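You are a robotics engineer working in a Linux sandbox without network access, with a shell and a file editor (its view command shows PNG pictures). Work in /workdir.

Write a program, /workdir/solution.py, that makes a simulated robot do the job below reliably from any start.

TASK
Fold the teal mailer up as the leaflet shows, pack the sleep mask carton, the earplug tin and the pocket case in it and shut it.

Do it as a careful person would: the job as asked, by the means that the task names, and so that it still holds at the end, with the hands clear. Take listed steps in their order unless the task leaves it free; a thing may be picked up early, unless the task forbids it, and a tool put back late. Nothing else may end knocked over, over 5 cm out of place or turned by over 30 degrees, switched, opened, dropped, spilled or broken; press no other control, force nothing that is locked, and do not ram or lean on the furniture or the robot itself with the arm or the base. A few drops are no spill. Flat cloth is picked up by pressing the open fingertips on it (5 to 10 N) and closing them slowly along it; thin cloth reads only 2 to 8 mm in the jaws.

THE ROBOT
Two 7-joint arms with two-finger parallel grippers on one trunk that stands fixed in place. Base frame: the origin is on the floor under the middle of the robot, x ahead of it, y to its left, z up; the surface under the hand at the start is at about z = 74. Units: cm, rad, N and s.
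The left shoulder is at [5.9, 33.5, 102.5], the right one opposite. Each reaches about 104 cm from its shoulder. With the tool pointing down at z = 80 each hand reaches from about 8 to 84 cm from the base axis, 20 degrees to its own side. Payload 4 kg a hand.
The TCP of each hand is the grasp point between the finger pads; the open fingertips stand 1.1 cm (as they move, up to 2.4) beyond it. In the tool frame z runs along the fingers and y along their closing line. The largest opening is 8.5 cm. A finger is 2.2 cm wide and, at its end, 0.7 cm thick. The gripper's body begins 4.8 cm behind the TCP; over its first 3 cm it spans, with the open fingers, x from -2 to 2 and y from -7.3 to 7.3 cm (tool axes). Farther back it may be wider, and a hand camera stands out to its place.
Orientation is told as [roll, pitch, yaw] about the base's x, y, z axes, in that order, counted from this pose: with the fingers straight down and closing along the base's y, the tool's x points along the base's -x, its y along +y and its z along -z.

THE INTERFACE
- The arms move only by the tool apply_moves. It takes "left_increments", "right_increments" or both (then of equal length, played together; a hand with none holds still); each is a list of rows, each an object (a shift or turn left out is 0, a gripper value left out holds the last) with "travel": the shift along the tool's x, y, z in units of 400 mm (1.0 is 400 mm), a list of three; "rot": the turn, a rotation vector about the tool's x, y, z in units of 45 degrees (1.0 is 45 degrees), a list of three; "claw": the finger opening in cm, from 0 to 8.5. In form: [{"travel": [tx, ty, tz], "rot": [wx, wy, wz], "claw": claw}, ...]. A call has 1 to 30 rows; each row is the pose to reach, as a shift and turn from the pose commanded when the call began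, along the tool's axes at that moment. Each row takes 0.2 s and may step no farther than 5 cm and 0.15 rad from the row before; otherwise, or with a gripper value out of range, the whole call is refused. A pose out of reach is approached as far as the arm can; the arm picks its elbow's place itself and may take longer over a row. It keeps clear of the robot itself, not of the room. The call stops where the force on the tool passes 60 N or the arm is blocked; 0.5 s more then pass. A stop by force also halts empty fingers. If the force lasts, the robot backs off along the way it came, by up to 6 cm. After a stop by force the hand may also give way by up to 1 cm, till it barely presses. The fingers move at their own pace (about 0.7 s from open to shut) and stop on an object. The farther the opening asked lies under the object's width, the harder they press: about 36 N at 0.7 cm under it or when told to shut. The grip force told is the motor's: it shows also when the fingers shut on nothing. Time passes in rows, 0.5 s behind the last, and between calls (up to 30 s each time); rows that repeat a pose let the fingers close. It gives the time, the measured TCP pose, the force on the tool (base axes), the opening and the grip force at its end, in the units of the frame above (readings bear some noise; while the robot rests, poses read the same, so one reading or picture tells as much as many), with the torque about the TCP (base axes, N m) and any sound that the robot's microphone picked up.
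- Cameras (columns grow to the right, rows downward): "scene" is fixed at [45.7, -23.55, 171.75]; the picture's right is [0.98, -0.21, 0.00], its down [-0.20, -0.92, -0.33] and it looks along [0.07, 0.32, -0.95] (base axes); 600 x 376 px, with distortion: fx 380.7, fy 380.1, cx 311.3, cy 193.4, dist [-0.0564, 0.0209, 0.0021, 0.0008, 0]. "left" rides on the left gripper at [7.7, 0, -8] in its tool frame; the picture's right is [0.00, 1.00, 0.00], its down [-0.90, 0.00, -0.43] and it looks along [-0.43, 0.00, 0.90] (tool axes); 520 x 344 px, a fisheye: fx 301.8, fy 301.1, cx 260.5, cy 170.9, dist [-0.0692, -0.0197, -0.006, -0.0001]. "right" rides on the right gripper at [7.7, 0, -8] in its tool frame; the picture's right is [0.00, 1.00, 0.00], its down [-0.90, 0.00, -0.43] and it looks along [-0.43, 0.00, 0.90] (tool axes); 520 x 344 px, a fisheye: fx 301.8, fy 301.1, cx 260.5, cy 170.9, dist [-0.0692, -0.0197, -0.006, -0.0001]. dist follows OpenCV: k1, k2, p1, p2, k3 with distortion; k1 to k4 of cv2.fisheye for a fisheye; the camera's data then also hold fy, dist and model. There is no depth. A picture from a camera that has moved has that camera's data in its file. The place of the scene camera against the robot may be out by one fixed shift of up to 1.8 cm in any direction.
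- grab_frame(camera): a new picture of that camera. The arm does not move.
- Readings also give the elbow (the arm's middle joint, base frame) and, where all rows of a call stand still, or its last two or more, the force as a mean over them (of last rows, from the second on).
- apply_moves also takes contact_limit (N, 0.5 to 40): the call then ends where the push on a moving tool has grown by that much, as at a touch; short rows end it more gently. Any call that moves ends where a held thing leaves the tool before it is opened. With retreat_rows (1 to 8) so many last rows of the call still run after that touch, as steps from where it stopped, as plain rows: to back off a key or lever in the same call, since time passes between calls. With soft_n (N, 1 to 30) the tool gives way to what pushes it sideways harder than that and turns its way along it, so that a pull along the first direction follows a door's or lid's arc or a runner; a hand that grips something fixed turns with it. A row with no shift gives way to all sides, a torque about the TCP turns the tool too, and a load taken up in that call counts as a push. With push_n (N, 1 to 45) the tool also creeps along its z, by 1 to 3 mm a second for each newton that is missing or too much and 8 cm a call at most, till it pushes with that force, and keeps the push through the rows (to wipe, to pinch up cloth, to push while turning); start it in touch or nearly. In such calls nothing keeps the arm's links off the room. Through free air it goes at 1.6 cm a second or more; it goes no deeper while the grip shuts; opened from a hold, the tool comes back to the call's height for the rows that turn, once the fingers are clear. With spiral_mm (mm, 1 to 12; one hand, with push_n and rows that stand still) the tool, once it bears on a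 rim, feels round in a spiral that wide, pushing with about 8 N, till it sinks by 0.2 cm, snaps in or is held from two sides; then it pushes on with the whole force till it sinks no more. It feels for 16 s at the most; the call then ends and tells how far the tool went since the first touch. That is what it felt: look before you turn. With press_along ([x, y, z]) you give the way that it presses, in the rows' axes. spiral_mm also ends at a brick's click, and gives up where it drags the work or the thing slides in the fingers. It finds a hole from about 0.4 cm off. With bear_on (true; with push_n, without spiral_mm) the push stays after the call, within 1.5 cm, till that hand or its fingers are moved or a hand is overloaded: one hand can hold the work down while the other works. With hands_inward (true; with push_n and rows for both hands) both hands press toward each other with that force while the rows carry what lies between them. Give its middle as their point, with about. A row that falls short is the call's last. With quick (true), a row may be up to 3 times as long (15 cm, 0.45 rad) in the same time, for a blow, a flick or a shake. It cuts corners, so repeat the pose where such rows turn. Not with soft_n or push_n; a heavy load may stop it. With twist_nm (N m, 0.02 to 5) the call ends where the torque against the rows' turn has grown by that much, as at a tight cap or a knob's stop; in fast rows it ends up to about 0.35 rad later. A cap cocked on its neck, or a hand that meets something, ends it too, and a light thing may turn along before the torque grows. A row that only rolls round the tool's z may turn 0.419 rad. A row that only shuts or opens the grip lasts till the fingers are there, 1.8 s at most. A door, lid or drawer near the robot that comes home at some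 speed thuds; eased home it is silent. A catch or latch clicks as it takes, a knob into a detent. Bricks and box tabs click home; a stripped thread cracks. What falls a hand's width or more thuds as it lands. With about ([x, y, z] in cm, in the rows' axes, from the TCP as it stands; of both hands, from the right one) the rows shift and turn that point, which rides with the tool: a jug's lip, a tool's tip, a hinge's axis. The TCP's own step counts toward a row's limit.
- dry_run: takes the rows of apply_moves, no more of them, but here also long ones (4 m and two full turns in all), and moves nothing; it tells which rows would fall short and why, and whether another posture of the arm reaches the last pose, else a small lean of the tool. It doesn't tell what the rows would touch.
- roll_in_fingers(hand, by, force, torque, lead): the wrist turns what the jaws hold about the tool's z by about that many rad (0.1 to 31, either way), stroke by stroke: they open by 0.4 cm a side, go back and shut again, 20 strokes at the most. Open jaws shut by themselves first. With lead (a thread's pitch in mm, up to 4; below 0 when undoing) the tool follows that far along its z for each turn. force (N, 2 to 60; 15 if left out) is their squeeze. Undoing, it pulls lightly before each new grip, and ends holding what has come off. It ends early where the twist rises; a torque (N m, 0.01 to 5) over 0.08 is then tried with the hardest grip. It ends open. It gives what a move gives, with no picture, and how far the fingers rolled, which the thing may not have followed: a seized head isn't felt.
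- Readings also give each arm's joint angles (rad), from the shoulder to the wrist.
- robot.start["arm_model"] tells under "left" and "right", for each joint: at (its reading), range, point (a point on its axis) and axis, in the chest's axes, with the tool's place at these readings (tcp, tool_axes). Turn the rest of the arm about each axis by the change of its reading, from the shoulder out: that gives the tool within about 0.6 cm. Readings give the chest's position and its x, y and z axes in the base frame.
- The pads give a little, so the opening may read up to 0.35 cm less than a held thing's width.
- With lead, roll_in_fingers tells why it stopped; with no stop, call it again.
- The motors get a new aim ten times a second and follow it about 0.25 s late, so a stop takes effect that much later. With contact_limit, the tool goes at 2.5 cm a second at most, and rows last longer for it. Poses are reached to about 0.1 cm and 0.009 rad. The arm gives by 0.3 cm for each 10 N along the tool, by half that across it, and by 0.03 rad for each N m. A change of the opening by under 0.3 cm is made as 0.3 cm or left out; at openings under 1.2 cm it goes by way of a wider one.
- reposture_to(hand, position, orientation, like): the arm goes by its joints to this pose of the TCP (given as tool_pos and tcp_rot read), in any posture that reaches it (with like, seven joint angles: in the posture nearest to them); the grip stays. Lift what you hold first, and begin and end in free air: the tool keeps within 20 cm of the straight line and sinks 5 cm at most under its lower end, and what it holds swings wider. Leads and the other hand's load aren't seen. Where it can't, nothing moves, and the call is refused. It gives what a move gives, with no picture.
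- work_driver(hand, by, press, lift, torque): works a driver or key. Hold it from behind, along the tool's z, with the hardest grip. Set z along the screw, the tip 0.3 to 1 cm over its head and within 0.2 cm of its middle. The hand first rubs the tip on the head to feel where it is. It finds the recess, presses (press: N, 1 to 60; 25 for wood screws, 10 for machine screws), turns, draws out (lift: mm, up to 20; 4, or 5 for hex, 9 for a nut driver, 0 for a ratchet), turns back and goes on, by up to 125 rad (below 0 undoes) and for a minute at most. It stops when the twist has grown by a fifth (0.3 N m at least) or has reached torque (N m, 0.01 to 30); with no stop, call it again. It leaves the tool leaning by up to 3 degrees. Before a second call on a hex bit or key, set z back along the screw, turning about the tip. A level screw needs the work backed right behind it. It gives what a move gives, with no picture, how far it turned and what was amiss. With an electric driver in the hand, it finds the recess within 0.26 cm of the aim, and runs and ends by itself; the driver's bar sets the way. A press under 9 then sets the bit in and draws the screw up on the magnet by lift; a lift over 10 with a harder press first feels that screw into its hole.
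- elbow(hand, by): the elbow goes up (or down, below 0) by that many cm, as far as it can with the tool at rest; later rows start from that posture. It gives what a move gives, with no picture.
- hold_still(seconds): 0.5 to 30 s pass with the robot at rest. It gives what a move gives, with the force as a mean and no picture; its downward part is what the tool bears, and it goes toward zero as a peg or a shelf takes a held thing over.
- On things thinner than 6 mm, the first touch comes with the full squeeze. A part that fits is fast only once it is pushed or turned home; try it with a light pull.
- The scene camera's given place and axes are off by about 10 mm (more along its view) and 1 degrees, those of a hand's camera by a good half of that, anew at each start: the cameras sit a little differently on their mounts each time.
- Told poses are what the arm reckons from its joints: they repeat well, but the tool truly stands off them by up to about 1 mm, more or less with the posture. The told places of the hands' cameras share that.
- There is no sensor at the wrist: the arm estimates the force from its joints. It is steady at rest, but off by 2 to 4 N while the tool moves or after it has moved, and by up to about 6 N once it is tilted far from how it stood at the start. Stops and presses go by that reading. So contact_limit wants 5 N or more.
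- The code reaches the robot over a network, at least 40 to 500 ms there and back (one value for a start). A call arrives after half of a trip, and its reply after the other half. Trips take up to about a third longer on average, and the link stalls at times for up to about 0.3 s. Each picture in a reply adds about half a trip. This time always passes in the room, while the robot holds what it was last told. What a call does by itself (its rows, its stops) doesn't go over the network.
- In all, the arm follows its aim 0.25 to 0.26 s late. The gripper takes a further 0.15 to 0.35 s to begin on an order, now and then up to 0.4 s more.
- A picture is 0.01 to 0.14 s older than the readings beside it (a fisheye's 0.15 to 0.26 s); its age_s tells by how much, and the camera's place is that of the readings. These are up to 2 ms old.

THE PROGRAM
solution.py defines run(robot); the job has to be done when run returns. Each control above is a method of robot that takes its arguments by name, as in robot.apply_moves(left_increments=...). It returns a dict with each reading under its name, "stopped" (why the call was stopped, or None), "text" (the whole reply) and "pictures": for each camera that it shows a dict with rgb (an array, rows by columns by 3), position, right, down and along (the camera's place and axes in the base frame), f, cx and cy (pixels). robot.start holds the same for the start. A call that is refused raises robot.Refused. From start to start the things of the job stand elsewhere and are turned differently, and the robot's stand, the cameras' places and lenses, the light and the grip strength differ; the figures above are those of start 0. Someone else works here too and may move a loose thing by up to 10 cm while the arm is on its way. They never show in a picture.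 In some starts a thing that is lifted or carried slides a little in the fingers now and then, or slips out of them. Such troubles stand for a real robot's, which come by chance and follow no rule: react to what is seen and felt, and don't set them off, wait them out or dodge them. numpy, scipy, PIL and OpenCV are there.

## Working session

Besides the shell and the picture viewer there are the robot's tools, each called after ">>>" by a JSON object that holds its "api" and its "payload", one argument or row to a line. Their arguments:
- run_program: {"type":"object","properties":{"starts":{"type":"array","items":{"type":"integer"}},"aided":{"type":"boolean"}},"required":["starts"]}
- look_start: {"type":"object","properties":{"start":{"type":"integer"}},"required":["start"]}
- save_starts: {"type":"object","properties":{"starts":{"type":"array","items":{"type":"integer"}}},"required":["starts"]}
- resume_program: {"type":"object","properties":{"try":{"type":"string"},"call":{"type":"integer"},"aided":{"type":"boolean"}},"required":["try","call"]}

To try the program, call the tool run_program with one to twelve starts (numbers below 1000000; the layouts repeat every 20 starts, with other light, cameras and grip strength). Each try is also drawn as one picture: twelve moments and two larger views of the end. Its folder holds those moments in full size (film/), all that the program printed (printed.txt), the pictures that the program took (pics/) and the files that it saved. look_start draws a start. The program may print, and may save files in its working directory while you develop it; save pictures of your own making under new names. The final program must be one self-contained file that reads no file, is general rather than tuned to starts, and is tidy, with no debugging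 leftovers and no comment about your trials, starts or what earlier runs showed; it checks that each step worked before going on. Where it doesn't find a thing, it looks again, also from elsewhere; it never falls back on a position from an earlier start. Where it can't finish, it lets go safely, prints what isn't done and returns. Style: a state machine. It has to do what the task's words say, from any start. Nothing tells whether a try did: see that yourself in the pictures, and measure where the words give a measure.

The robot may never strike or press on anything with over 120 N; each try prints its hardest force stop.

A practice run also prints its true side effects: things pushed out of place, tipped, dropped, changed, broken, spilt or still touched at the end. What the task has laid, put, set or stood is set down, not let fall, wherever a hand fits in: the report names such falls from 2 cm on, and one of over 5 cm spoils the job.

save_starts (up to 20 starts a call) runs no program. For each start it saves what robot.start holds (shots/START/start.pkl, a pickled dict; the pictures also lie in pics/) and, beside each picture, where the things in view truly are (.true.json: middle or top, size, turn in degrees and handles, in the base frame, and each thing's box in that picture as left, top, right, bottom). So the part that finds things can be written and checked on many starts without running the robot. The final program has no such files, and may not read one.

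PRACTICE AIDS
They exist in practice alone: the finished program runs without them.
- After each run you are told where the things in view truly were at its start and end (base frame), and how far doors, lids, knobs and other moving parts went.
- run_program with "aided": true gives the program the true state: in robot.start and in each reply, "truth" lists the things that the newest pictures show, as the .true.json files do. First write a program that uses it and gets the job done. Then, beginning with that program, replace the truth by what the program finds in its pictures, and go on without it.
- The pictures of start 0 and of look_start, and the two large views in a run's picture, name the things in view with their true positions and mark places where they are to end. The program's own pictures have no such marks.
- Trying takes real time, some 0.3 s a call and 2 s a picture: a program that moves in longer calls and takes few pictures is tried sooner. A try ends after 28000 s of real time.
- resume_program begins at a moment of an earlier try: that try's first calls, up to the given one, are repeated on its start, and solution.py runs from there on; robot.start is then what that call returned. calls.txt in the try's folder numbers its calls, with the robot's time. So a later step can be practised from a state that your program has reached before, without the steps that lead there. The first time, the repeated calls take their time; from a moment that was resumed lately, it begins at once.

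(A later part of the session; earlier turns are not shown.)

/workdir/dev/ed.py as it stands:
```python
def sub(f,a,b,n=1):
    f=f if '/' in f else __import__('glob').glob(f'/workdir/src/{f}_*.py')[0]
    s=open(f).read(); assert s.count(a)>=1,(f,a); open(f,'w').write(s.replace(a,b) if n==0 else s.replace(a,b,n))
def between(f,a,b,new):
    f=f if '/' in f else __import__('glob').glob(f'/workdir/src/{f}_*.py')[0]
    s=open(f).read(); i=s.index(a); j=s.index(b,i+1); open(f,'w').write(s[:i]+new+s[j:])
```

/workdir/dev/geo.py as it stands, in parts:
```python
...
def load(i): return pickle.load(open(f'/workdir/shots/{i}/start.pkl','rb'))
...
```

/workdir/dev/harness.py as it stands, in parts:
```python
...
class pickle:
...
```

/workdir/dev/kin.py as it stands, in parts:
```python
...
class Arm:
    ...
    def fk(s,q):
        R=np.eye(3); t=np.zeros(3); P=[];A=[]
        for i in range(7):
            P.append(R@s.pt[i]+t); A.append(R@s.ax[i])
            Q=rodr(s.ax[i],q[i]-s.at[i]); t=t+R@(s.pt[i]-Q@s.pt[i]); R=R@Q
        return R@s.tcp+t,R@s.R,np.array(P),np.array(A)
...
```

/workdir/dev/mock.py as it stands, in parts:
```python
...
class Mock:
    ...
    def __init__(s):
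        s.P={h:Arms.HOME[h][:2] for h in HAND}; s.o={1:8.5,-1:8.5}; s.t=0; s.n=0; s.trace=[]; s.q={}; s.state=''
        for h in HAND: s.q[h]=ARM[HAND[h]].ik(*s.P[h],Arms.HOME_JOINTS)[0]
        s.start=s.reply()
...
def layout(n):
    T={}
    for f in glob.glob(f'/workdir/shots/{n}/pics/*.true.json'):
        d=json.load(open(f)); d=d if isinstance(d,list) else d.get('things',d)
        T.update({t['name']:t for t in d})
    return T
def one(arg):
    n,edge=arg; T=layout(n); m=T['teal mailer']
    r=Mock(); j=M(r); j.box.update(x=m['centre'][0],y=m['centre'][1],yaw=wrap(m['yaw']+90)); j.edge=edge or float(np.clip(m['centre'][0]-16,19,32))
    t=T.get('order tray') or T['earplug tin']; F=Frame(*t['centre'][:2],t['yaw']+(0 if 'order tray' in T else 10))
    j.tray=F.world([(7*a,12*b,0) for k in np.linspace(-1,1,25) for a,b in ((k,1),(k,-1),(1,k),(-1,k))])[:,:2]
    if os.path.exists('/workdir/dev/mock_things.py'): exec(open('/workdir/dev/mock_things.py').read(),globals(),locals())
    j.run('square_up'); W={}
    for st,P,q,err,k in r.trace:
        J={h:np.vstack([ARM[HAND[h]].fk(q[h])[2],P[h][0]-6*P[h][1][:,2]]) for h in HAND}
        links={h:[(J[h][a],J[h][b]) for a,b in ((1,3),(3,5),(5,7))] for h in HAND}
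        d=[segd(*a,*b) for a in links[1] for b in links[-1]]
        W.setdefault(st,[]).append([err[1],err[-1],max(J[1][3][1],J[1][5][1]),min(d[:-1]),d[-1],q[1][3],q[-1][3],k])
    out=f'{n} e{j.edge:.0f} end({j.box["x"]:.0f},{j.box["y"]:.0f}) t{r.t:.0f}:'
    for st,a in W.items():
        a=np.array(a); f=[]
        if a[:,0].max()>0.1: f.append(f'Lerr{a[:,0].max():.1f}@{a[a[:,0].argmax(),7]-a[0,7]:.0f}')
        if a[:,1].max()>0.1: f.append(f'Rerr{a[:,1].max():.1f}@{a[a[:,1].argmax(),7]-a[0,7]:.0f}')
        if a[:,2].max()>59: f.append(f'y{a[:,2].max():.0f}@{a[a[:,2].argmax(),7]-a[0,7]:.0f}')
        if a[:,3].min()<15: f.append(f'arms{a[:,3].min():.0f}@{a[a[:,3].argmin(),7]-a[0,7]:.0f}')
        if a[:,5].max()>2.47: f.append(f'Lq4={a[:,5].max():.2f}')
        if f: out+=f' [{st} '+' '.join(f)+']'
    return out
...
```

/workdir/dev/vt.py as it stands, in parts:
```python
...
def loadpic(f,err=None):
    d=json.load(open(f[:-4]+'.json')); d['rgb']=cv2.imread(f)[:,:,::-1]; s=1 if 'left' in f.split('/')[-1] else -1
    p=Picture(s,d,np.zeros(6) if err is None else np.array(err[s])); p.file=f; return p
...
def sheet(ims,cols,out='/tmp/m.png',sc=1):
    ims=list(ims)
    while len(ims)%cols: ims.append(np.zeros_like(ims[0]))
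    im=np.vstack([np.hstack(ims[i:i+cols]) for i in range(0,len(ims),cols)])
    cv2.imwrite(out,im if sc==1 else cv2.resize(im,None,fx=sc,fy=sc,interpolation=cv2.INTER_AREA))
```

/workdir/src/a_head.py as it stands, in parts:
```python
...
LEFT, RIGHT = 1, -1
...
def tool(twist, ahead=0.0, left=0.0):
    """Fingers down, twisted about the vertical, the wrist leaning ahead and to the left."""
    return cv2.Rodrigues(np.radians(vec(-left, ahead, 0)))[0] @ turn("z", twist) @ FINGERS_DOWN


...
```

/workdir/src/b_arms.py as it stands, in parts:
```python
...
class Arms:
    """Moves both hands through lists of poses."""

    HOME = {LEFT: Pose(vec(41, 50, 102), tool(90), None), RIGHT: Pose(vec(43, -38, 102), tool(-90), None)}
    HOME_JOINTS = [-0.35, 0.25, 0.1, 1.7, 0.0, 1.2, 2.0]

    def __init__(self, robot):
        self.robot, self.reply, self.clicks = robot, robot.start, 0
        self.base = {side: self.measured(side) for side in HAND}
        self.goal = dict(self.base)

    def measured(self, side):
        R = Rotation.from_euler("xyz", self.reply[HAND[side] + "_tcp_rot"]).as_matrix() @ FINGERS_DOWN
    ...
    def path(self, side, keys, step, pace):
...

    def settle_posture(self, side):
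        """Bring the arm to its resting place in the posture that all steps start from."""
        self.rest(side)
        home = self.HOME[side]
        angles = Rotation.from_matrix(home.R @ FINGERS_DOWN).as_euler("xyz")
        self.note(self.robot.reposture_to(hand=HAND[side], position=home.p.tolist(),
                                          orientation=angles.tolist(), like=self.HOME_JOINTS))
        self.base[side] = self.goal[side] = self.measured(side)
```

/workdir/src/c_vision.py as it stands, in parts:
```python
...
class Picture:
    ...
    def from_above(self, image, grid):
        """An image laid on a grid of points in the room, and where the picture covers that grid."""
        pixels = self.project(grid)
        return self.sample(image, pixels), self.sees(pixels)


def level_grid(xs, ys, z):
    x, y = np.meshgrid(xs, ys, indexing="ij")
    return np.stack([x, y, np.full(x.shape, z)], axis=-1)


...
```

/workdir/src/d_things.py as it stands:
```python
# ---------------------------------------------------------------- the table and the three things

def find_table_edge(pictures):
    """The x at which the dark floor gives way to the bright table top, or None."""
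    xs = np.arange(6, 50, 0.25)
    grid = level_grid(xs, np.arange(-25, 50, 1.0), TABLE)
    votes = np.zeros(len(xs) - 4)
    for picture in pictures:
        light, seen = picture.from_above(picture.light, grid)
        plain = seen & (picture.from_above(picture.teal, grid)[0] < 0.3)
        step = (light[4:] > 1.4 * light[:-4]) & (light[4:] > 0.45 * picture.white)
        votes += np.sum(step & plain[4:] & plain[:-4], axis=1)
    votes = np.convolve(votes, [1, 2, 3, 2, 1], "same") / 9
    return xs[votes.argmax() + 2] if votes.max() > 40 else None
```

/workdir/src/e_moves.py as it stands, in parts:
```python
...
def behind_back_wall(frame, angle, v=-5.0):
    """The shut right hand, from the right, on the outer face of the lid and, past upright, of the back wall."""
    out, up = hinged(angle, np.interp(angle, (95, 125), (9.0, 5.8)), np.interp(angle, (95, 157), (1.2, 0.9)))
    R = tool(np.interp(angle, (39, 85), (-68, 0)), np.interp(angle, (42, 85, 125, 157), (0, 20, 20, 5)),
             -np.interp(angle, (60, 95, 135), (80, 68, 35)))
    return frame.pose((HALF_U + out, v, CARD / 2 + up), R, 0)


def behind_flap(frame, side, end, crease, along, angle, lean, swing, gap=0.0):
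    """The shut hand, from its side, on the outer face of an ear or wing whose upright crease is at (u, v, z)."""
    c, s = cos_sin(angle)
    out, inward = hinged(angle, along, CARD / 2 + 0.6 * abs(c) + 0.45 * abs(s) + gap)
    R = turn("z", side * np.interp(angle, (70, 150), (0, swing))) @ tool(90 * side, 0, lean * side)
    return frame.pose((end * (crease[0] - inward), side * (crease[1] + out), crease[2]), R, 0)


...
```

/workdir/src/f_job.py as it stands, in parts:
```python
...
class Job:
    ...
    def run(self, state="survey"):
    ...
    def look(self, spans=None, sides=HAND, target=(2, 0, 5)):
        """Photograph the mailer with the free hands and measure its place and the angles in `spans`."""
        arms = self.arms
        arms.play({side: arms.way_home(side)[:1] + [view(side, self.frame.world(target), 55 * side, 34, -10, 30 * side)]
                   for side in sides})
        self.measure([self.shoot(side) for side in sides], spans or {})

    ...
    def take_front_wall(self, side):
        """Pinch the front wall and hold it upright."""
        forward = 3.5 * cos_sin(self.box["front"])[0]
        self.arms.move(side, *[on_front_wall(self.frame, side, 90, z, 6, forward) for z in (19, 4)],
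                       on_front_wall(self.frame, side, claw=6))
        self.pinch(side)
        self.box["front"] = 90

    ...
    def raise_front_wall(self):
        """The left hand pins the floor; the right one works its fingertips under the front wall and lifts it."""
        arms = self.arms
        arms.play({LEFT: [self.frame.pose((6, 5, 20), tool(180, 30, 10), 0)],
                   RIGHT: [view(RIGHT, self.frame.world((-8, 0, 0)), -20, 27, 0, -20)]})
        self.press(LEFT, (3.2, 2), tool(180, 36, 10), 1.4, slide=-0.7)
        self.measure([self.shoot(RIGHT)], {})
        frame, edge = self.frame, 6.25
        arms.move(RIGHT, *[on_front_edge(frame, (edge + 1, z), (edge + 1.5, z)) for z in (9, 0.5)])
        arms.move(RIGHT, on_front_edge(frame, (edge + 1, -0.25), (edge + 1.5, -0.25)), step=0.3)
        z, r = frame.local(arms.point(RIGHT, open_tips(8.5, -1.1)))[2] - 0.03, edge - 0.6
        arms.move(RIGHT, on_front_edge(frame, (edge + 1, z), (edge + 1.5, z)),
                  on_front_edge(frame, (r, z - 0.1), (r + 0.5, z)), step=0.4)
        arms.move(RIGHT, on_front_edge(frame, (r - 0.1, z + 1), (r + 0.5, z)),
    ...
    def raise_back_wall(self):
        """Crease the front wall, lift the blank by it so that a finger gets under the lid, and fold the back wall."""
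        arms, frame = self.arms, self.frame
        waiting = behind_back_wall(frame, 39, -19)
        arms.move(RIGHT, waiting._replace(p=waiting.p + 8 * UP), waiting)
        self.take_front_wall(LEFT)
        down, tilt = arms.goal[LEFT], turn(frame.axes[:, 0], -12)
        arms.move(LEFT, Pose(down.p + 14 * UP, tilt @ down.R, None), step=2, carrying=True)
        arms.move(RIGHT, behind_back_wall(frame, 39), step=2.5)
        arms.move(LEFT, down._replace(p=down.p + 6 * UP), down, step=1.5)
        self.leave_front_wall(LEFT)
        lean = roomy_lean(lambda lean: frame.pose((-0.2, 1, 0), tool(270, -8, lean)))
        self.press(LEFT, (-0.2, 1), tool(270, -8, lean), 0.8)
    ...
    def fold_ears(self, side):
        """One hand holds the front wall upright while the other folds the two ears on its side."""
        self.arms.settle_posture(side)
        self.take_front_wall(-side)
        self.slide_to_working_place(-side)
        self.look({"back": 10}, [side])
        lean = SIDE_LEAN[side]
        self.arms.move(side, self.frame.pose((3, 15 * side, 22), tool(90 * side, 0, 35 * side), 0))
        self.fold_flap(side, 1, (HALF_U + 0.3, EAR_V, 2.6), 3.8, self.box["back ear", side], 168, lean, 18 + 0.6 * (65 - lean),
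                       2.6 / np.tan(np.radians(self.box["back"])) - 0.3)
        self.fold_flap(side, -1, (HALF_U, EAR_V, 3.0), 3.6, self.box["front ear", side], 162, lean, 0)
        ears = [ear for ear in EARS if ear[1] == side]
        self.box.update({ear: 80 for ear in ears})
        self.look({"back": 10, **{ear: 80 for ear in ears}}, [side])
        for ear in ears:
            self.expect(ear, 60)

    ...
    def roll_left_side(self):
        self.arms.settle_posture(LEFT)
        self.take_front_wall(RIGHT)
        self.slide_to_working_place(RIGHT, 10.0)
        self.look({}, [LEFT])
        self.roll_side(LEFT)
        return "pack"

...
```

```bash
cd /workdir; cat > /tmp/e.py <<'EOF'
exec(open('/workdir/dev/ed.py').read())
sub('b','    HOME_JOINTS = [-0.35, 0.25, 0.1, 1.7, 0.0, 1.2, 2.0]','    ELBOW_OUT, ELBOW_IN = [-0.55, 0.3, -0.3, 1.7, 0.1, 1.2, 1.9], [-0.35, 0.25, 0.1, 1.7, 0.0, 1.2, 2.0]')
sub('b','def settle_posture(self, side):','def settle_posture(self, side, like=ELBOW_OUT):')
sub('b','like=self.HOME_JOINTS','like=like')
sub('b','in the posture that all steps start from','in a known posture')
sub('f','self.arms.settle_posture(side)\n        self.take_front_wall(-side)','self.arms.settle_posture(side, Arms.ELBOW_IN)\n        self.take_front_wall(-side)')
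sub('f','settle_posture(LEFT)','settle_posture(LEFT, Arms.ELBOW_IN)',0)
sub('dev/mock.py','Arms.HOME_JOINTS','Arms.ELBOW_OUT')
sub('dev/mock.py',"    j.run('square_up'); W={}","""    j.run('square_up'); W={}
    if len(sys.argv)>2:
        np.set_printoptions(precision=1,suppress=True,linewidth=200); last=None
        for i,(st,P,q,err,k) in enumerate(r.trace):
            if st==sys.argv[2] and (i+1==len(r.trace) or r.trace[i+1][4]!=k): print(k,P[1][0],ARM['left'].fk(q[1])[2][3],q[1],round(err[1],1),'|',P[-1][0],ARM['right'].fk(q[-1])[2][3])""")
EOF
python3 /tmp/e.py; OMP_NUM_THREADS=1 python3 dev/mock.py "[0,1,2,5,6,7,9,10,15,16]";  python3 dev/mock.py "[1]" fold_left_ears; python3 dev/mock.py "[10]" raise_front_wall
```

```text
0 e32 end(47,10) t452: [raise_front_wall arms12@3] [fold_left_ears y67@8] [roll_left_side y59@6]
1 e22 end(45,10) t466: [raise_front_wall arms11@6] [fold_left_ears y68@8] [roll_left_side y59@6]
2 e22 end(45,10) t456: [raise_front_wall arms13@3] [roll_left_side y59@6]
5 e27 end(45,10) t478: [raise_front_wall arms11@3] [roll_left_side y59@6]
6 e19 end(45,13) t455: [raise_front_wall arms9@6] [fold_left_ears y65@8] [roll_left_side y62@6]
7 e27 end(45,10) t465: [raise_front_wall arms7@3] [roll_left_side y59@6]
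9 e27 end(45,10) t453: [raise_front_wall arms6@3] [fold_left_ears y61@8] [roll_left_side y59@6]
10 e32 end(47,15) t457: [raise_front_wall Lerr7.0@13 y64@13 arms5@10] [raise_back_wall y64@0] [fold_left_ears y66@8] [roll_left_side y64@6] [shut_lid y60@2]
15 e23 end(45,10) t456: [raise_front_wall arms10@3] [raise_back_wall Lerr18.7@16 y70@20] [fold_left_ears Lerr34.6@0 y67@0] [roll_left_side y59@6]
16 e24 end(45,10) t465: [raise_front_wall arms12@3] [roll_left_side y59@6]
1 e22 end(45,10) t466: [raise_front_wall arms11@6] [fold_left_ears y68@8] [roll_left_side y59@6]
55 [ 41.  50. 102.] [ 14.   37.9 143.5] [-0.5  0.2 -0.   1.7  0.   1.2  2. ] 0.0 | [ 35.2   7.9 100.4] [ 15.8 -30.1 143.3]
57 [ 41.  50. 102.] [ 14.4  36.9 143.5] [-0.4  0.2  0.1  1.7 -0.   1.2  2.1] 0 | [31.7 16.5 79. ] [ 36.7 -20.9 128.5]
58 [ 41.  50. 102.] [ 14.4  36.9 143.5] [-0.4  0.2  0.1  1.7 -0.   1.2  2.1] 0 | [31.7 16.5 79. ] [ 36.7 -20.9 128.5]
59 [ 41.  50. 102.] [ 14.4  36.9 143.5] [-0.4  0.2  0.1  1.7 -0.   1.2  2.1] 0 | [39.4 10.8 79. ] [ 39.3 -28.2 127.8]
60 [ 42.9  27.3 100.4] [ 12.2  36.3 144. ] [-0.4  0.2 -0.1  2.  -0.6  1.1  2.8] 0.0 | [39.4 10.8 79. ] [ 39.3 -28.2 127.8]
61 [48.  31.1 98. ] [ 23.   40.2 140.3] [-0.4  0.5 -0.   1.7 -0.6  1.3  2.2] 0.0 | [39.4 10.8 79. ] [ 39.3 -28.2 127.8]
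62 [48.5 21.2 78.3] [ 28.   67.5 112.3] [-1.   1.3 -1.2  2.2 -1.2 -0.4  2.7] 0.0 | [39.4 10.8 79. ] [ 39.3 -28.2 127.8]
63 [48.7 31.  82.3] [ 31.   52.3 130.2] [-0.6  0.9 -0.3  1.8 -0.6  1.   2.4] 0.0 | [39.4 10.8 79. ] [ 39.3 -28.2 127.8]
64 [41.3 21.8 78.7] [ 32.1  52.1 129.4] [-0.6  0.9 -0.4  2.1 -0.8  0.6  2.6] 0.0 | [39.4 10.8 79. ] [ 39.3 -28.2 127.8]
65 [41.6 30.9 82.7] [ 27.4  53.  132.7] [-0.7  0.8 -0.3  2.  -0.6  0.9  2.5] 0.0 | [39.4 10.8 79. ] [ 39.3 -28.2 127.8]
66 [ 42.9  27.3 100.4] [ 11.7  38.6 143.8] [-0.7  0.2 -0.5  2.  -0.6  1.   2.7] 0.0 | [39.4 10.8 79. ] [ 39.3 -28.2 127.8]
67 [ 42.9  27.3 100.4] [ 11.7  38.6 143.8] [-0.7  0.2 -0.5  2.  -0.6  1.   2.7] 0 | [39.4 10.8 79. ] [ 39.3 -28.2 127.8]
68 [ 42.9  27.3 100.4] [ 11.7  38.6 143.8] [-0.7  0.2 -0.5  2.  -0.6  1.   2.7] 0 | [39.4 10.8 89. ] [ 32.1 -29.6 135.4]
69 [ 42.9  27.3 100.4] [ 11.7  38.6 143.8] [-0.7  0.2 -0.5  2.  -0.6  1.   2.7] 0.0 | [ 42.9   2.2 100.4] [ 20.1 -34.2 142.1]
10 e32 end(47,15) t457: [raise_front_wall Lerr7.0@13 y64@13 arms5@10] [raise_back_wall y64@0] [fold_left_ears y66@8] [roll_left_side y64@6] [shut_lid y60@2]
8 [54.5 33.5 96. ] [ 39.4  33.5 128.1] [ 0.   0.9  0.3  0.9 -0.3  1.9  0.2] 0.0 | [40.9 21.1 91. ] [ 31.2 -16.9 132.1]
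9 [52.  30.4 77.9] [ 44.2  31.5 120. ] [ 0.1  1.1  0.2  1.  -0.3  1.6  0.2] 0.0 | [40.9 21.1 91. ] [ 31.2 -16.9 132.1]
10 [51.3 30.4 75.5] [ 44.6  31.4 119.1] [ 0.1  1.2  0.2  1.1 -0.3  1.6  0.2] 0.0 | [40.9 21.1 91. ] [ 31.2 -16.9 132.1]
11 [51.3 30.4 75.5] [ 44.6  31.4 119.1] [ 0.1  1.2  0.2  1.1 -0.3  1.6  0.2] 0 | [33.2 27.7 75.6] [ 28.1  -0.9 118.4]
12 [51.3 30.4 75.5] [ 44.6  31.4 119.1] [ 0.1  1.2  0.2  1.1 -0.3  1.6  0.2] 0 | [33.2 27.7 74.8] [ 28.2  -0.8 118. ]
13 [51.3 30.4 75.5] [ 44.6  31.4 119.1] [ 0.1  1.2  0.2  1.1 -0.3  1.6  0.2] 0 | [34.8 27.7 74.8] [ 28.9  -1.1 117.6]
14 [51.3 30.4 75.5] [ 44.6  31.4 119.1] [ 0.1  1.2  0.2  1.1 -0.3  1.6  0.2] 0 | [34.9 27.9 75.4] [ 28.5  -0.8 117.5]
15 [51.3 30.4 75.5] [ 44.6  31.4 119.1] [ 0.1  1.2  0.2  1.1 -0.3  1.6  0.2] 0 | [45.1 27.9 76.8] [ 29.4  -0.6 115.7]
17 [51.3 30.4 75.5] [ 44.6  31.4 119.1] [ 0.1  1.2  0.2  1.1 -0.3  1.6  0.2] 0 | [40.5 27.9 80.1] [ 27.4  -1.2 119.9]
18 [51.3 30.4 75.5] [ 44.6  31.4 119.1] [ 0.1  1.2  0.2  1.1 -0.3  1.6  0.2] 0 | [34.2 27.8 82.9] [ 24.4  -1.6 123.7]
19 [51.3 30.4 75.5] [ 44.6  31.4 119.1] [ 0.1  1.2  0.2  1.1 -0.3  1.6  0.2] 0 | [39.7  9.  94.3] [ 28.1 -26.9 137.8]
20 [51.3 30.4 78. ] [ 43.9  31.4 120.6] [ 0.1  1.1  0.2  1.1 -0.3  1.6  0.2] 0.0 | [39.7  9.  94.3] [ 28.1 -26.9 137.8]
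21 [ 45.3  40.6 100.4] [ 10.1  64.4 130.2] [-1.4  0.9 -1.5  1.7  0.4  1.2  2.1] 0.0 | [ 45.3  15.4 100.4] [ 25.4 -24.9 138.9]
```

```bash
cd /workdir; cat > /tmp/e.py <<'EOF'
exec(open('/workdir/dev/ed.py').read())
sub('f','55 * side, 34, -10, 30 * side)','75 * side, 34, -16, 34 * side)')
sub('e','@ tool(90 * side, 0, lean * side)\n','@ tool(110 if side == LEFT else -90, 0, lean * side)\n')
sub('f','tool(180, 30, 10), 0)','tool(180, 28, 22), 0)')
sub('f','tool(180, 36, 10), 1.4','tool(180, 34, 24), 1.4')
EOF
python3 /tmp/e.py; OMP_NUM_THREADS=1 python3 dev/mock.py;  python3 dev/mock.py "[15]" raise_back_wall | cut -c1-110
```

```text
0 e32 end(47,10) t445: [roll_left_side y59@6]
1 e22 end(45,10) t459: [square_up y59@0] [raise_front_wall arms12@6] [roll_left_side y59@8]
2 e22 end(45,10) t448: [roll_left_side y59@8]
3 e32 end(47,10) t448: [roll_left_side y59@6]
4 e22 end(45,10) t447: [roll_left_side y59@8]
5 e27 end(45,10) t472: [raise_front_wall arms13@6] [roll_left_side y59@8]
6 e19 end(45,13) t446: [square_up y62@0] [raise_front_wall arms11@6] [fold_left_ears y65@8] [roll_left_side y62@6]
7 e27 end(45,10) t458: [raise_front_wall arms13@6] [roll_left_side y59@8]
8 e22 end(45,10) t447: [roll_left_side y59@8]
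9 e27 end(45,10) t445: [raise_front_wall arms9@3] [fold_left_ears y61@8] [roll_left_side y59@8]
10 e32 end(47,15) t448: [square_up y59@6] [raise_front_wall y59@13 arms8@10] [raise_back_wall y59@0] [fold_left_ears y66@8] [fold_right_ears y59@0] [roll_right_side y59@29] [roll_left_side y64@6] [shut_lid y60@2]
11 e32 end(47,10) t444: [raise_front_wall arms15@6] [roll_left_side y59@6]
12 e24 end(45,10) t446: [raise_front_wall arms12@6] [roll_left_side y59@8]
13 e28 end(45,10) t460: [square_up y64@0] [raise_front_wall arms11@6] [roll_left_side y59@8]
14 e32 end(47,10) t458: [raise_front_wall arms15@6] [roll_left_side y59@6]
15 e23 end(45,10) t447: [raise_back_wall Rerr39.4@11] [roll_left_side y59@8]
16 e24 end(45,10) t458: [raise_front_wall arms14@6] [raise_back_wall Rerr32.1@11] [roll_left_side y59@8]
17 e28 end(45,10) t445: [raise_front_wall arms11@6] [roll_left_side y59@8]
18 e21 end(45,10) t446: [raise_back_wall Rerr45.9@11] [roll_left_side y59@8]
19 e26 end(45,10) t445: [raise_front_wall arms13@6] [roll_left_side y59@8]
15 e23 end(45,10) t447: [raise_back_wall Rerr39.4@11] [roll_left_side y59@8]
22 [33.5 28.4 98.9] [  5.6  33.4 144.6] [-0.5 -0.   0.1  2.3 -0.8  1.1  2.9] 0 | [51.2 -7.  79.3] [ 44.5 -16.9
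23 [32.1 18.7 91.6] [ 11.9  34.3 144.1] [-0.1  0.1 -0.3  2.3 -0.5  0.7 -1.4] 0.0 | [51.2 -7.  79.3] [ 44.5 -16
24 [32.4 18.7 79.4] [ 27.5  37.9 138.3] [-0.2  0.6 -0.4  2.4 -0.7  0.2 -1.1] 0.0 | [51.2 -7.  79.3] [ 44.5 -16
25 [32.4 18.7 79.4] [ 27.5  37.9 138.3] [-0.2  0.6 -0.4  2.4 -0.7  0.2 -1.1] 0.0 | [51.2 -7.  79.3] [ 44.5 -16
26 [32.4 18.7 93.4] [ 12.6  37.1 143.8] [-0.5  0.2 -0.4  2.3 -0.7  0.8 -1. ] 0.0 | [51.2 -7.  79.3] [ 44.5 -16
27 [32.4 18.7 93.4] [ 12.6  37.1 143.8] [-0.5  0.2 -0.4  2.3 -0.7  0.8 -1. ] 0 | [51.3  7.  79.3] [ 38.1  -6.3
28 [32.4 18.7 79.4] [ 27.7  38.6 138.1] [-0.2  0.6 -0.5  2.4 -0.6  0.2 -1.2] 0.0 | [51.3  7.  79.3] [ 38.1  -6
29 [32.4 18.7 79.4] [ 27.7  38.6 138.1] [-0.2  0.6 -0.5  2.4 -0.6  0.2 -1.2] 0.0 | [51.3  7.  79.3] [ 38.1  -6
30 [32.4 18.7 89.4] [ 14.6  35.  143.6] [-0.2  0.2 -0.3  2.3 -0.5  0.6 -1.4] 0.0 | [51.3  7.  79.3] [ 38.1  -6
31 [37.5 16.3 78. ] [ 31.1  39.1 135.7] [-0.2  0.7 -0.6  2.4 -0.6 -0.1 -1.1] 0.0 | [51.3  7.  79.3] [ 38.1  -6
32 [37.5 16.3 76.2] [ 33.5  40.  133.6] [-0.2  0.7 -0.6  2.4 -0.6 -0.1 -1.1] 0.0 | [51.3  7.  79.3] [ 38.1  -6
33 [37.5 16.3 76.2] [ 33.5  40.  133.6] [-0.2  0.7 -0.6  2.4 -0.6 -0.1 -1.1] 0 | [44.3  7.3 83.8] [30.9 -1.  9
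35 [37.5 16.3 76.2] [ 33.5  40.  133.6] [-0.2  0.7 -0.6  2.4 -0.6 -0.1 -1.1] 0 | [51.3  7.  79.3] [ 37.6  -5.5
36 [37.5 16.3 78.7] [ 30.2  38.7 136.5] [-0.2  0.6 -0.6  2.4 -0.6 -0.  -1.1] 0.0 | [51.3  7.  79.3] [ 37.6  -5
37 [34.2 26.3 99.2] [  4.2  33.2 144.5] [-0.2 -0.   0.2  2.3 -0.7  1.   2.1] 0.0 | [51.3  7.  79.3] [ 37.6  -5
38 [33.5 28.4 98.9] [  5.6  33.5 144.6] [-0.2 -0.   0.3  2.3 -0.8  1.1  2.9] 0.0 | [51.3  7.  79.3] [ 37.6  -5
39 [38.2 33.6 92.3] [ 16.9  32.1 143.1] [ 0.1  0.3  0.5  2.1 -0.4  1.  -0.9] 0.0 | [51.3  7.  79.3] [ 37.6  -5
40 [38.2 33.3 76.8] [ 30.7  34.8 136.5] [-0.1  0.6  0.3  2.2 -0.9  0.5 -0.5] 0.0 | [51.3  7.  79.3] [ 37.6  -5
41 [38.2 33.3 74.7] [ 32.5  36.  135. ] [-0.1  0.7  0.2  2.2 -0.9  0.5 -0.4] 0.0 | [51.3  7.  79.3] [ 37.6  -5
42 [38.2 33.3 74.7] [ 32.5  36.  135. ] [-0.1  0.7  0.2  2.2 -0.9  0.5 -0.4] 0 | [38.2  8.1 77.8] [15.9  6.  8
43 [38.2 33.3 74.7] [ 32.5  36.  135. ] [-0.1  0.7  0.2  2.2 -0.9  0.5 -0.4] 0 | [38.   8.1 77.2] [15.7  5.8 8
44 [38.2 33.3 74.7] [ 32.5  36.  135. ] [-0.1  0.7  0.2  2.2 -0.9  0.5 -0.4] 0 | [49.2 -7.  81.7] [ 43.2 -13.6
45 [38.2 33.3 77.2] [ 30.4  34.6 136.8] [-0.   0.6  0.3  2.2 -0.9  0.6 -0.5] 0.0 | [49.2 -7.  81.7] [ 43.2 -13
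46 [34.3 29.3 99.2] [  5.6  33.6 144.6] [ 0.  -0.   0.5  2.3 -0.7  1.1  2.1] 0.0 | [33.5  0.5 98.9] [  9.  -33
47 [33.5 28.4 98.9] [  5.4  33.6 144.6] [ 0.  -0.   0.6  2.3 -0.7  1.1  2.9] 0.0 | [33.5  0.5 98.9] [  9.  -33
```

```bash
cd /workdir; python3 dev/mock.py "[10]" fold_left_ears | cut -c1-100 | sed -n 5,12p; python3 - <<'EOF'
import sys; sys.path.insert(0,'/workdir/dev')
from mock import *
for n in range(20):
    T=layout(n); print(n,T['teal mailer']['centre'][:2],T['earplug tin']['centre'][:2],T.get('leaflet',{}).get('centre'),end=' | ' if n%2==0 else '\n')
EOF
```

```text
52 [ 41.  50. 102.] [ 14.4  36.9 143.5] [-0.4  0.2  0.1  1.7 -0.   1.2  2.1] 0 | [41.4 24.1 79. ] [ 
53 [42.5 42.  98.9] [ 15.6  42.5 142.3] [-0.7  0.3  0.   1.9 -0.7  1.2  2.9] 0.0 | [41.4 24.1 79. ] 
54 [50.  44.5 98. ] [ 26.5  46.2 136.8] [-0.5  0.6  0.1  1.4 -0.5  1.5  2.3] 0.0 | [41.4 24.1 79. ] 
55 [50.5 34.5 78.3] [ 31.7  51.  130.5] [-0.6  0.8 -0.1  2.  -1.3  0.8  2.4] 0.0 | [41.4 24.1 79. ] 
56 [50.7 44.4 82.3] [ 33.8  52.8 127.1] [-0.6  0.9  0.1  1.4 -0.7  1.4  2.2] 0.0 | [41.4 24.1 79. ] 
57 [43.3 35.1 78.7] [ 32.9  50.7 129.6] [-0.6  0.9  0.   1.9 -0.8  1.   2.4] 0.0 | [41.4 24.1 79. ] 
58 [43.6 44.2 82.7] [ 30.5  53.2 130.1] [-0.7  0.9  0.1  1.7 -0.6  1.3  2.4] 0.0 | [41.4 24.1 79. ] 
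59 [42.5 42.  98.9] [ 15.4  42.7 142.3] [-0.8  0.3 -0.   1.9 -0.7  1.2  2.9] 0.0 | [41.4 24.1 79. ] 
0 [48.2, 17.0] [56.7, -21.7] None | 1 [38.6, 24.8] [37.0, -15.5] None
2 [36.8, 25.8] [57.6, -13.2] None | 3 [54.5, 20.7] [60.2, -16.4] None
4 [36.3, 22.9] [53.9, -21.6] None | 5 [47.4, 19.4] [57.5, -26.3] None
6 [41.0, 30.4] [38.8, -5.6] [82.3, 28.4, 87.3] | 7 [42.6, 23.0] [58.1, -20.9] None
8 [37.2, 19.8] [48.6, -14.8] None | 9 [40.2, 24.1] [46.8, -14.4] None
10 [51.6, 23.6] [47.6, -5.6] None | 11 [48.5, 13.8] [57.2, -17.5] None
12 [39.8, 23.8] [55.7, -10.4] None | 13 [44.3, 32.8] [45.4, -12.1] None
14 [49.6, 9.8] [56.5, -28.0] None | 15 [38.7, 20.5] [58.4, -7.5] None
16 [39.5, 10.4] [38.5, -17.0] None | 17 [44.0, 22.2] [53.2, -9.8] [81.9, 20.6, 87.3]
18 [36.7, 18.7] [53.1, -17.3] None | 19 [42.0, 17.9] [45.5, -19.6] None
```

```bash
cd /workdir; sed -i 's/^        arms, frame = self.arms, self.frame\n        waiting/XX/' src/f_job.py; python3 - <<'EOF'
exec(open('/workdir/dev/ed.py').read())
sub('f','''        waiting = behind_back_wall(frame, 39, -19)
''','''        arms.settle_posture(RIGHT)
        waiting = behind_back_wall(frame, 39, -19)
''')
EOF
cat > dev/tray.py <<'EOF'
exec(open('/workdir/dev/vt.py').read())
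exec(open('/workdir/src/d_things.py').read())
import pickle,os
class U(pickle.Unpickler):
    def find_class(s,m,n):
        return super().find_class(m,n)
def case(D):
    ck=sorted(glob.glob(D+'/ckpt*.pkl')); c=[pickle.load(open(f,'rb')) for f in ck[:3]]
    err=c[2]['job']['errors']; F=sorted(glob.glob(D+'/pics/*_*t.png'))
    P=[f for f in F if not os.path.basename(f).startswith('000')]
    T=json.load(open(D+'/things.json'))
    return P,err,T,c
EOF
python3 - <<'EOF'
exec(open('/workdir/dev/tray.py').read())
for D in sorted(glob.glob('/workdir/runs/072_*'))[:2]:
    P,err,T,c=case(D); print(D,[os.path.basename(p) for p in P[:14]],list(T))
print(T['sleep mask carton'],T['order tray'])
EOF
```

```text
/workdir/runs/072_start0 ['007_left.png', '008_right.png', '012_left.png', '015_left.png', '017_left.png', '021_right.png', '024_right.png', '026_right.png', '032_right.png', '034_right.png', '037_right.png', '041_left.png', '042_right.png', '050_left.png'] ['sleep mask carton', 'earplug tin', 'pocket case', 'order tray']
/workdir/runs/072_start1 ['008_left.png', '009_right.png', '013_left.png', '015_left.png', '018_left.png', '022_right.png', '024_right.png', '027_right.png', '032_right.png', '034_right.png', '037_right.png', '041_left.png', '042_right.png', '051_left.png'] ['sleep mask carton', 'earplug tin', 'pocket case', 'order tray']
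{'name': 'sleep mask carton', 'centre': [42.6, -20.5, 75.3], 'size': [9.5, 4.8, 1.8], 'yaw': -130.0, 'tilt': 0, 'foot_top_z': [74.4, 76.2]} {'name': 'order tray', 'centre': [37.4, -15.8, 74.5], 'size': [14.0, 24.0, 1.1], 'yaw': -132.0, 'tilt': 0, 'foot_top_z': [74.0, 75.1]}
```

```bash
cd /workdir; python3 - <<'EOF'
exec(open('/workdir/dev/tray.py').read())
ims=[]
for D in sorted(glob.glob('/workdir/runs/072_*')):
    P,err,T,c=case(D); row=[]
    cx,cy,_=T['earplug tin']['centre']; g=level_grid(cx+np.arange(16,-16,-0.16),cy+np.arange(16,-16,-0.16),76.2)
    for f in P[8:11]:
        p=loadpic(f,err); im,seen=p.from_above(p.rgb,g); row.append((np.clip(im[:,:,::-1]/p.white*220,0,255)*seen[...,None]).astype('u1'))
    ims+=row
sheet(ims,6)
EOF
```

```text
(no output)
```

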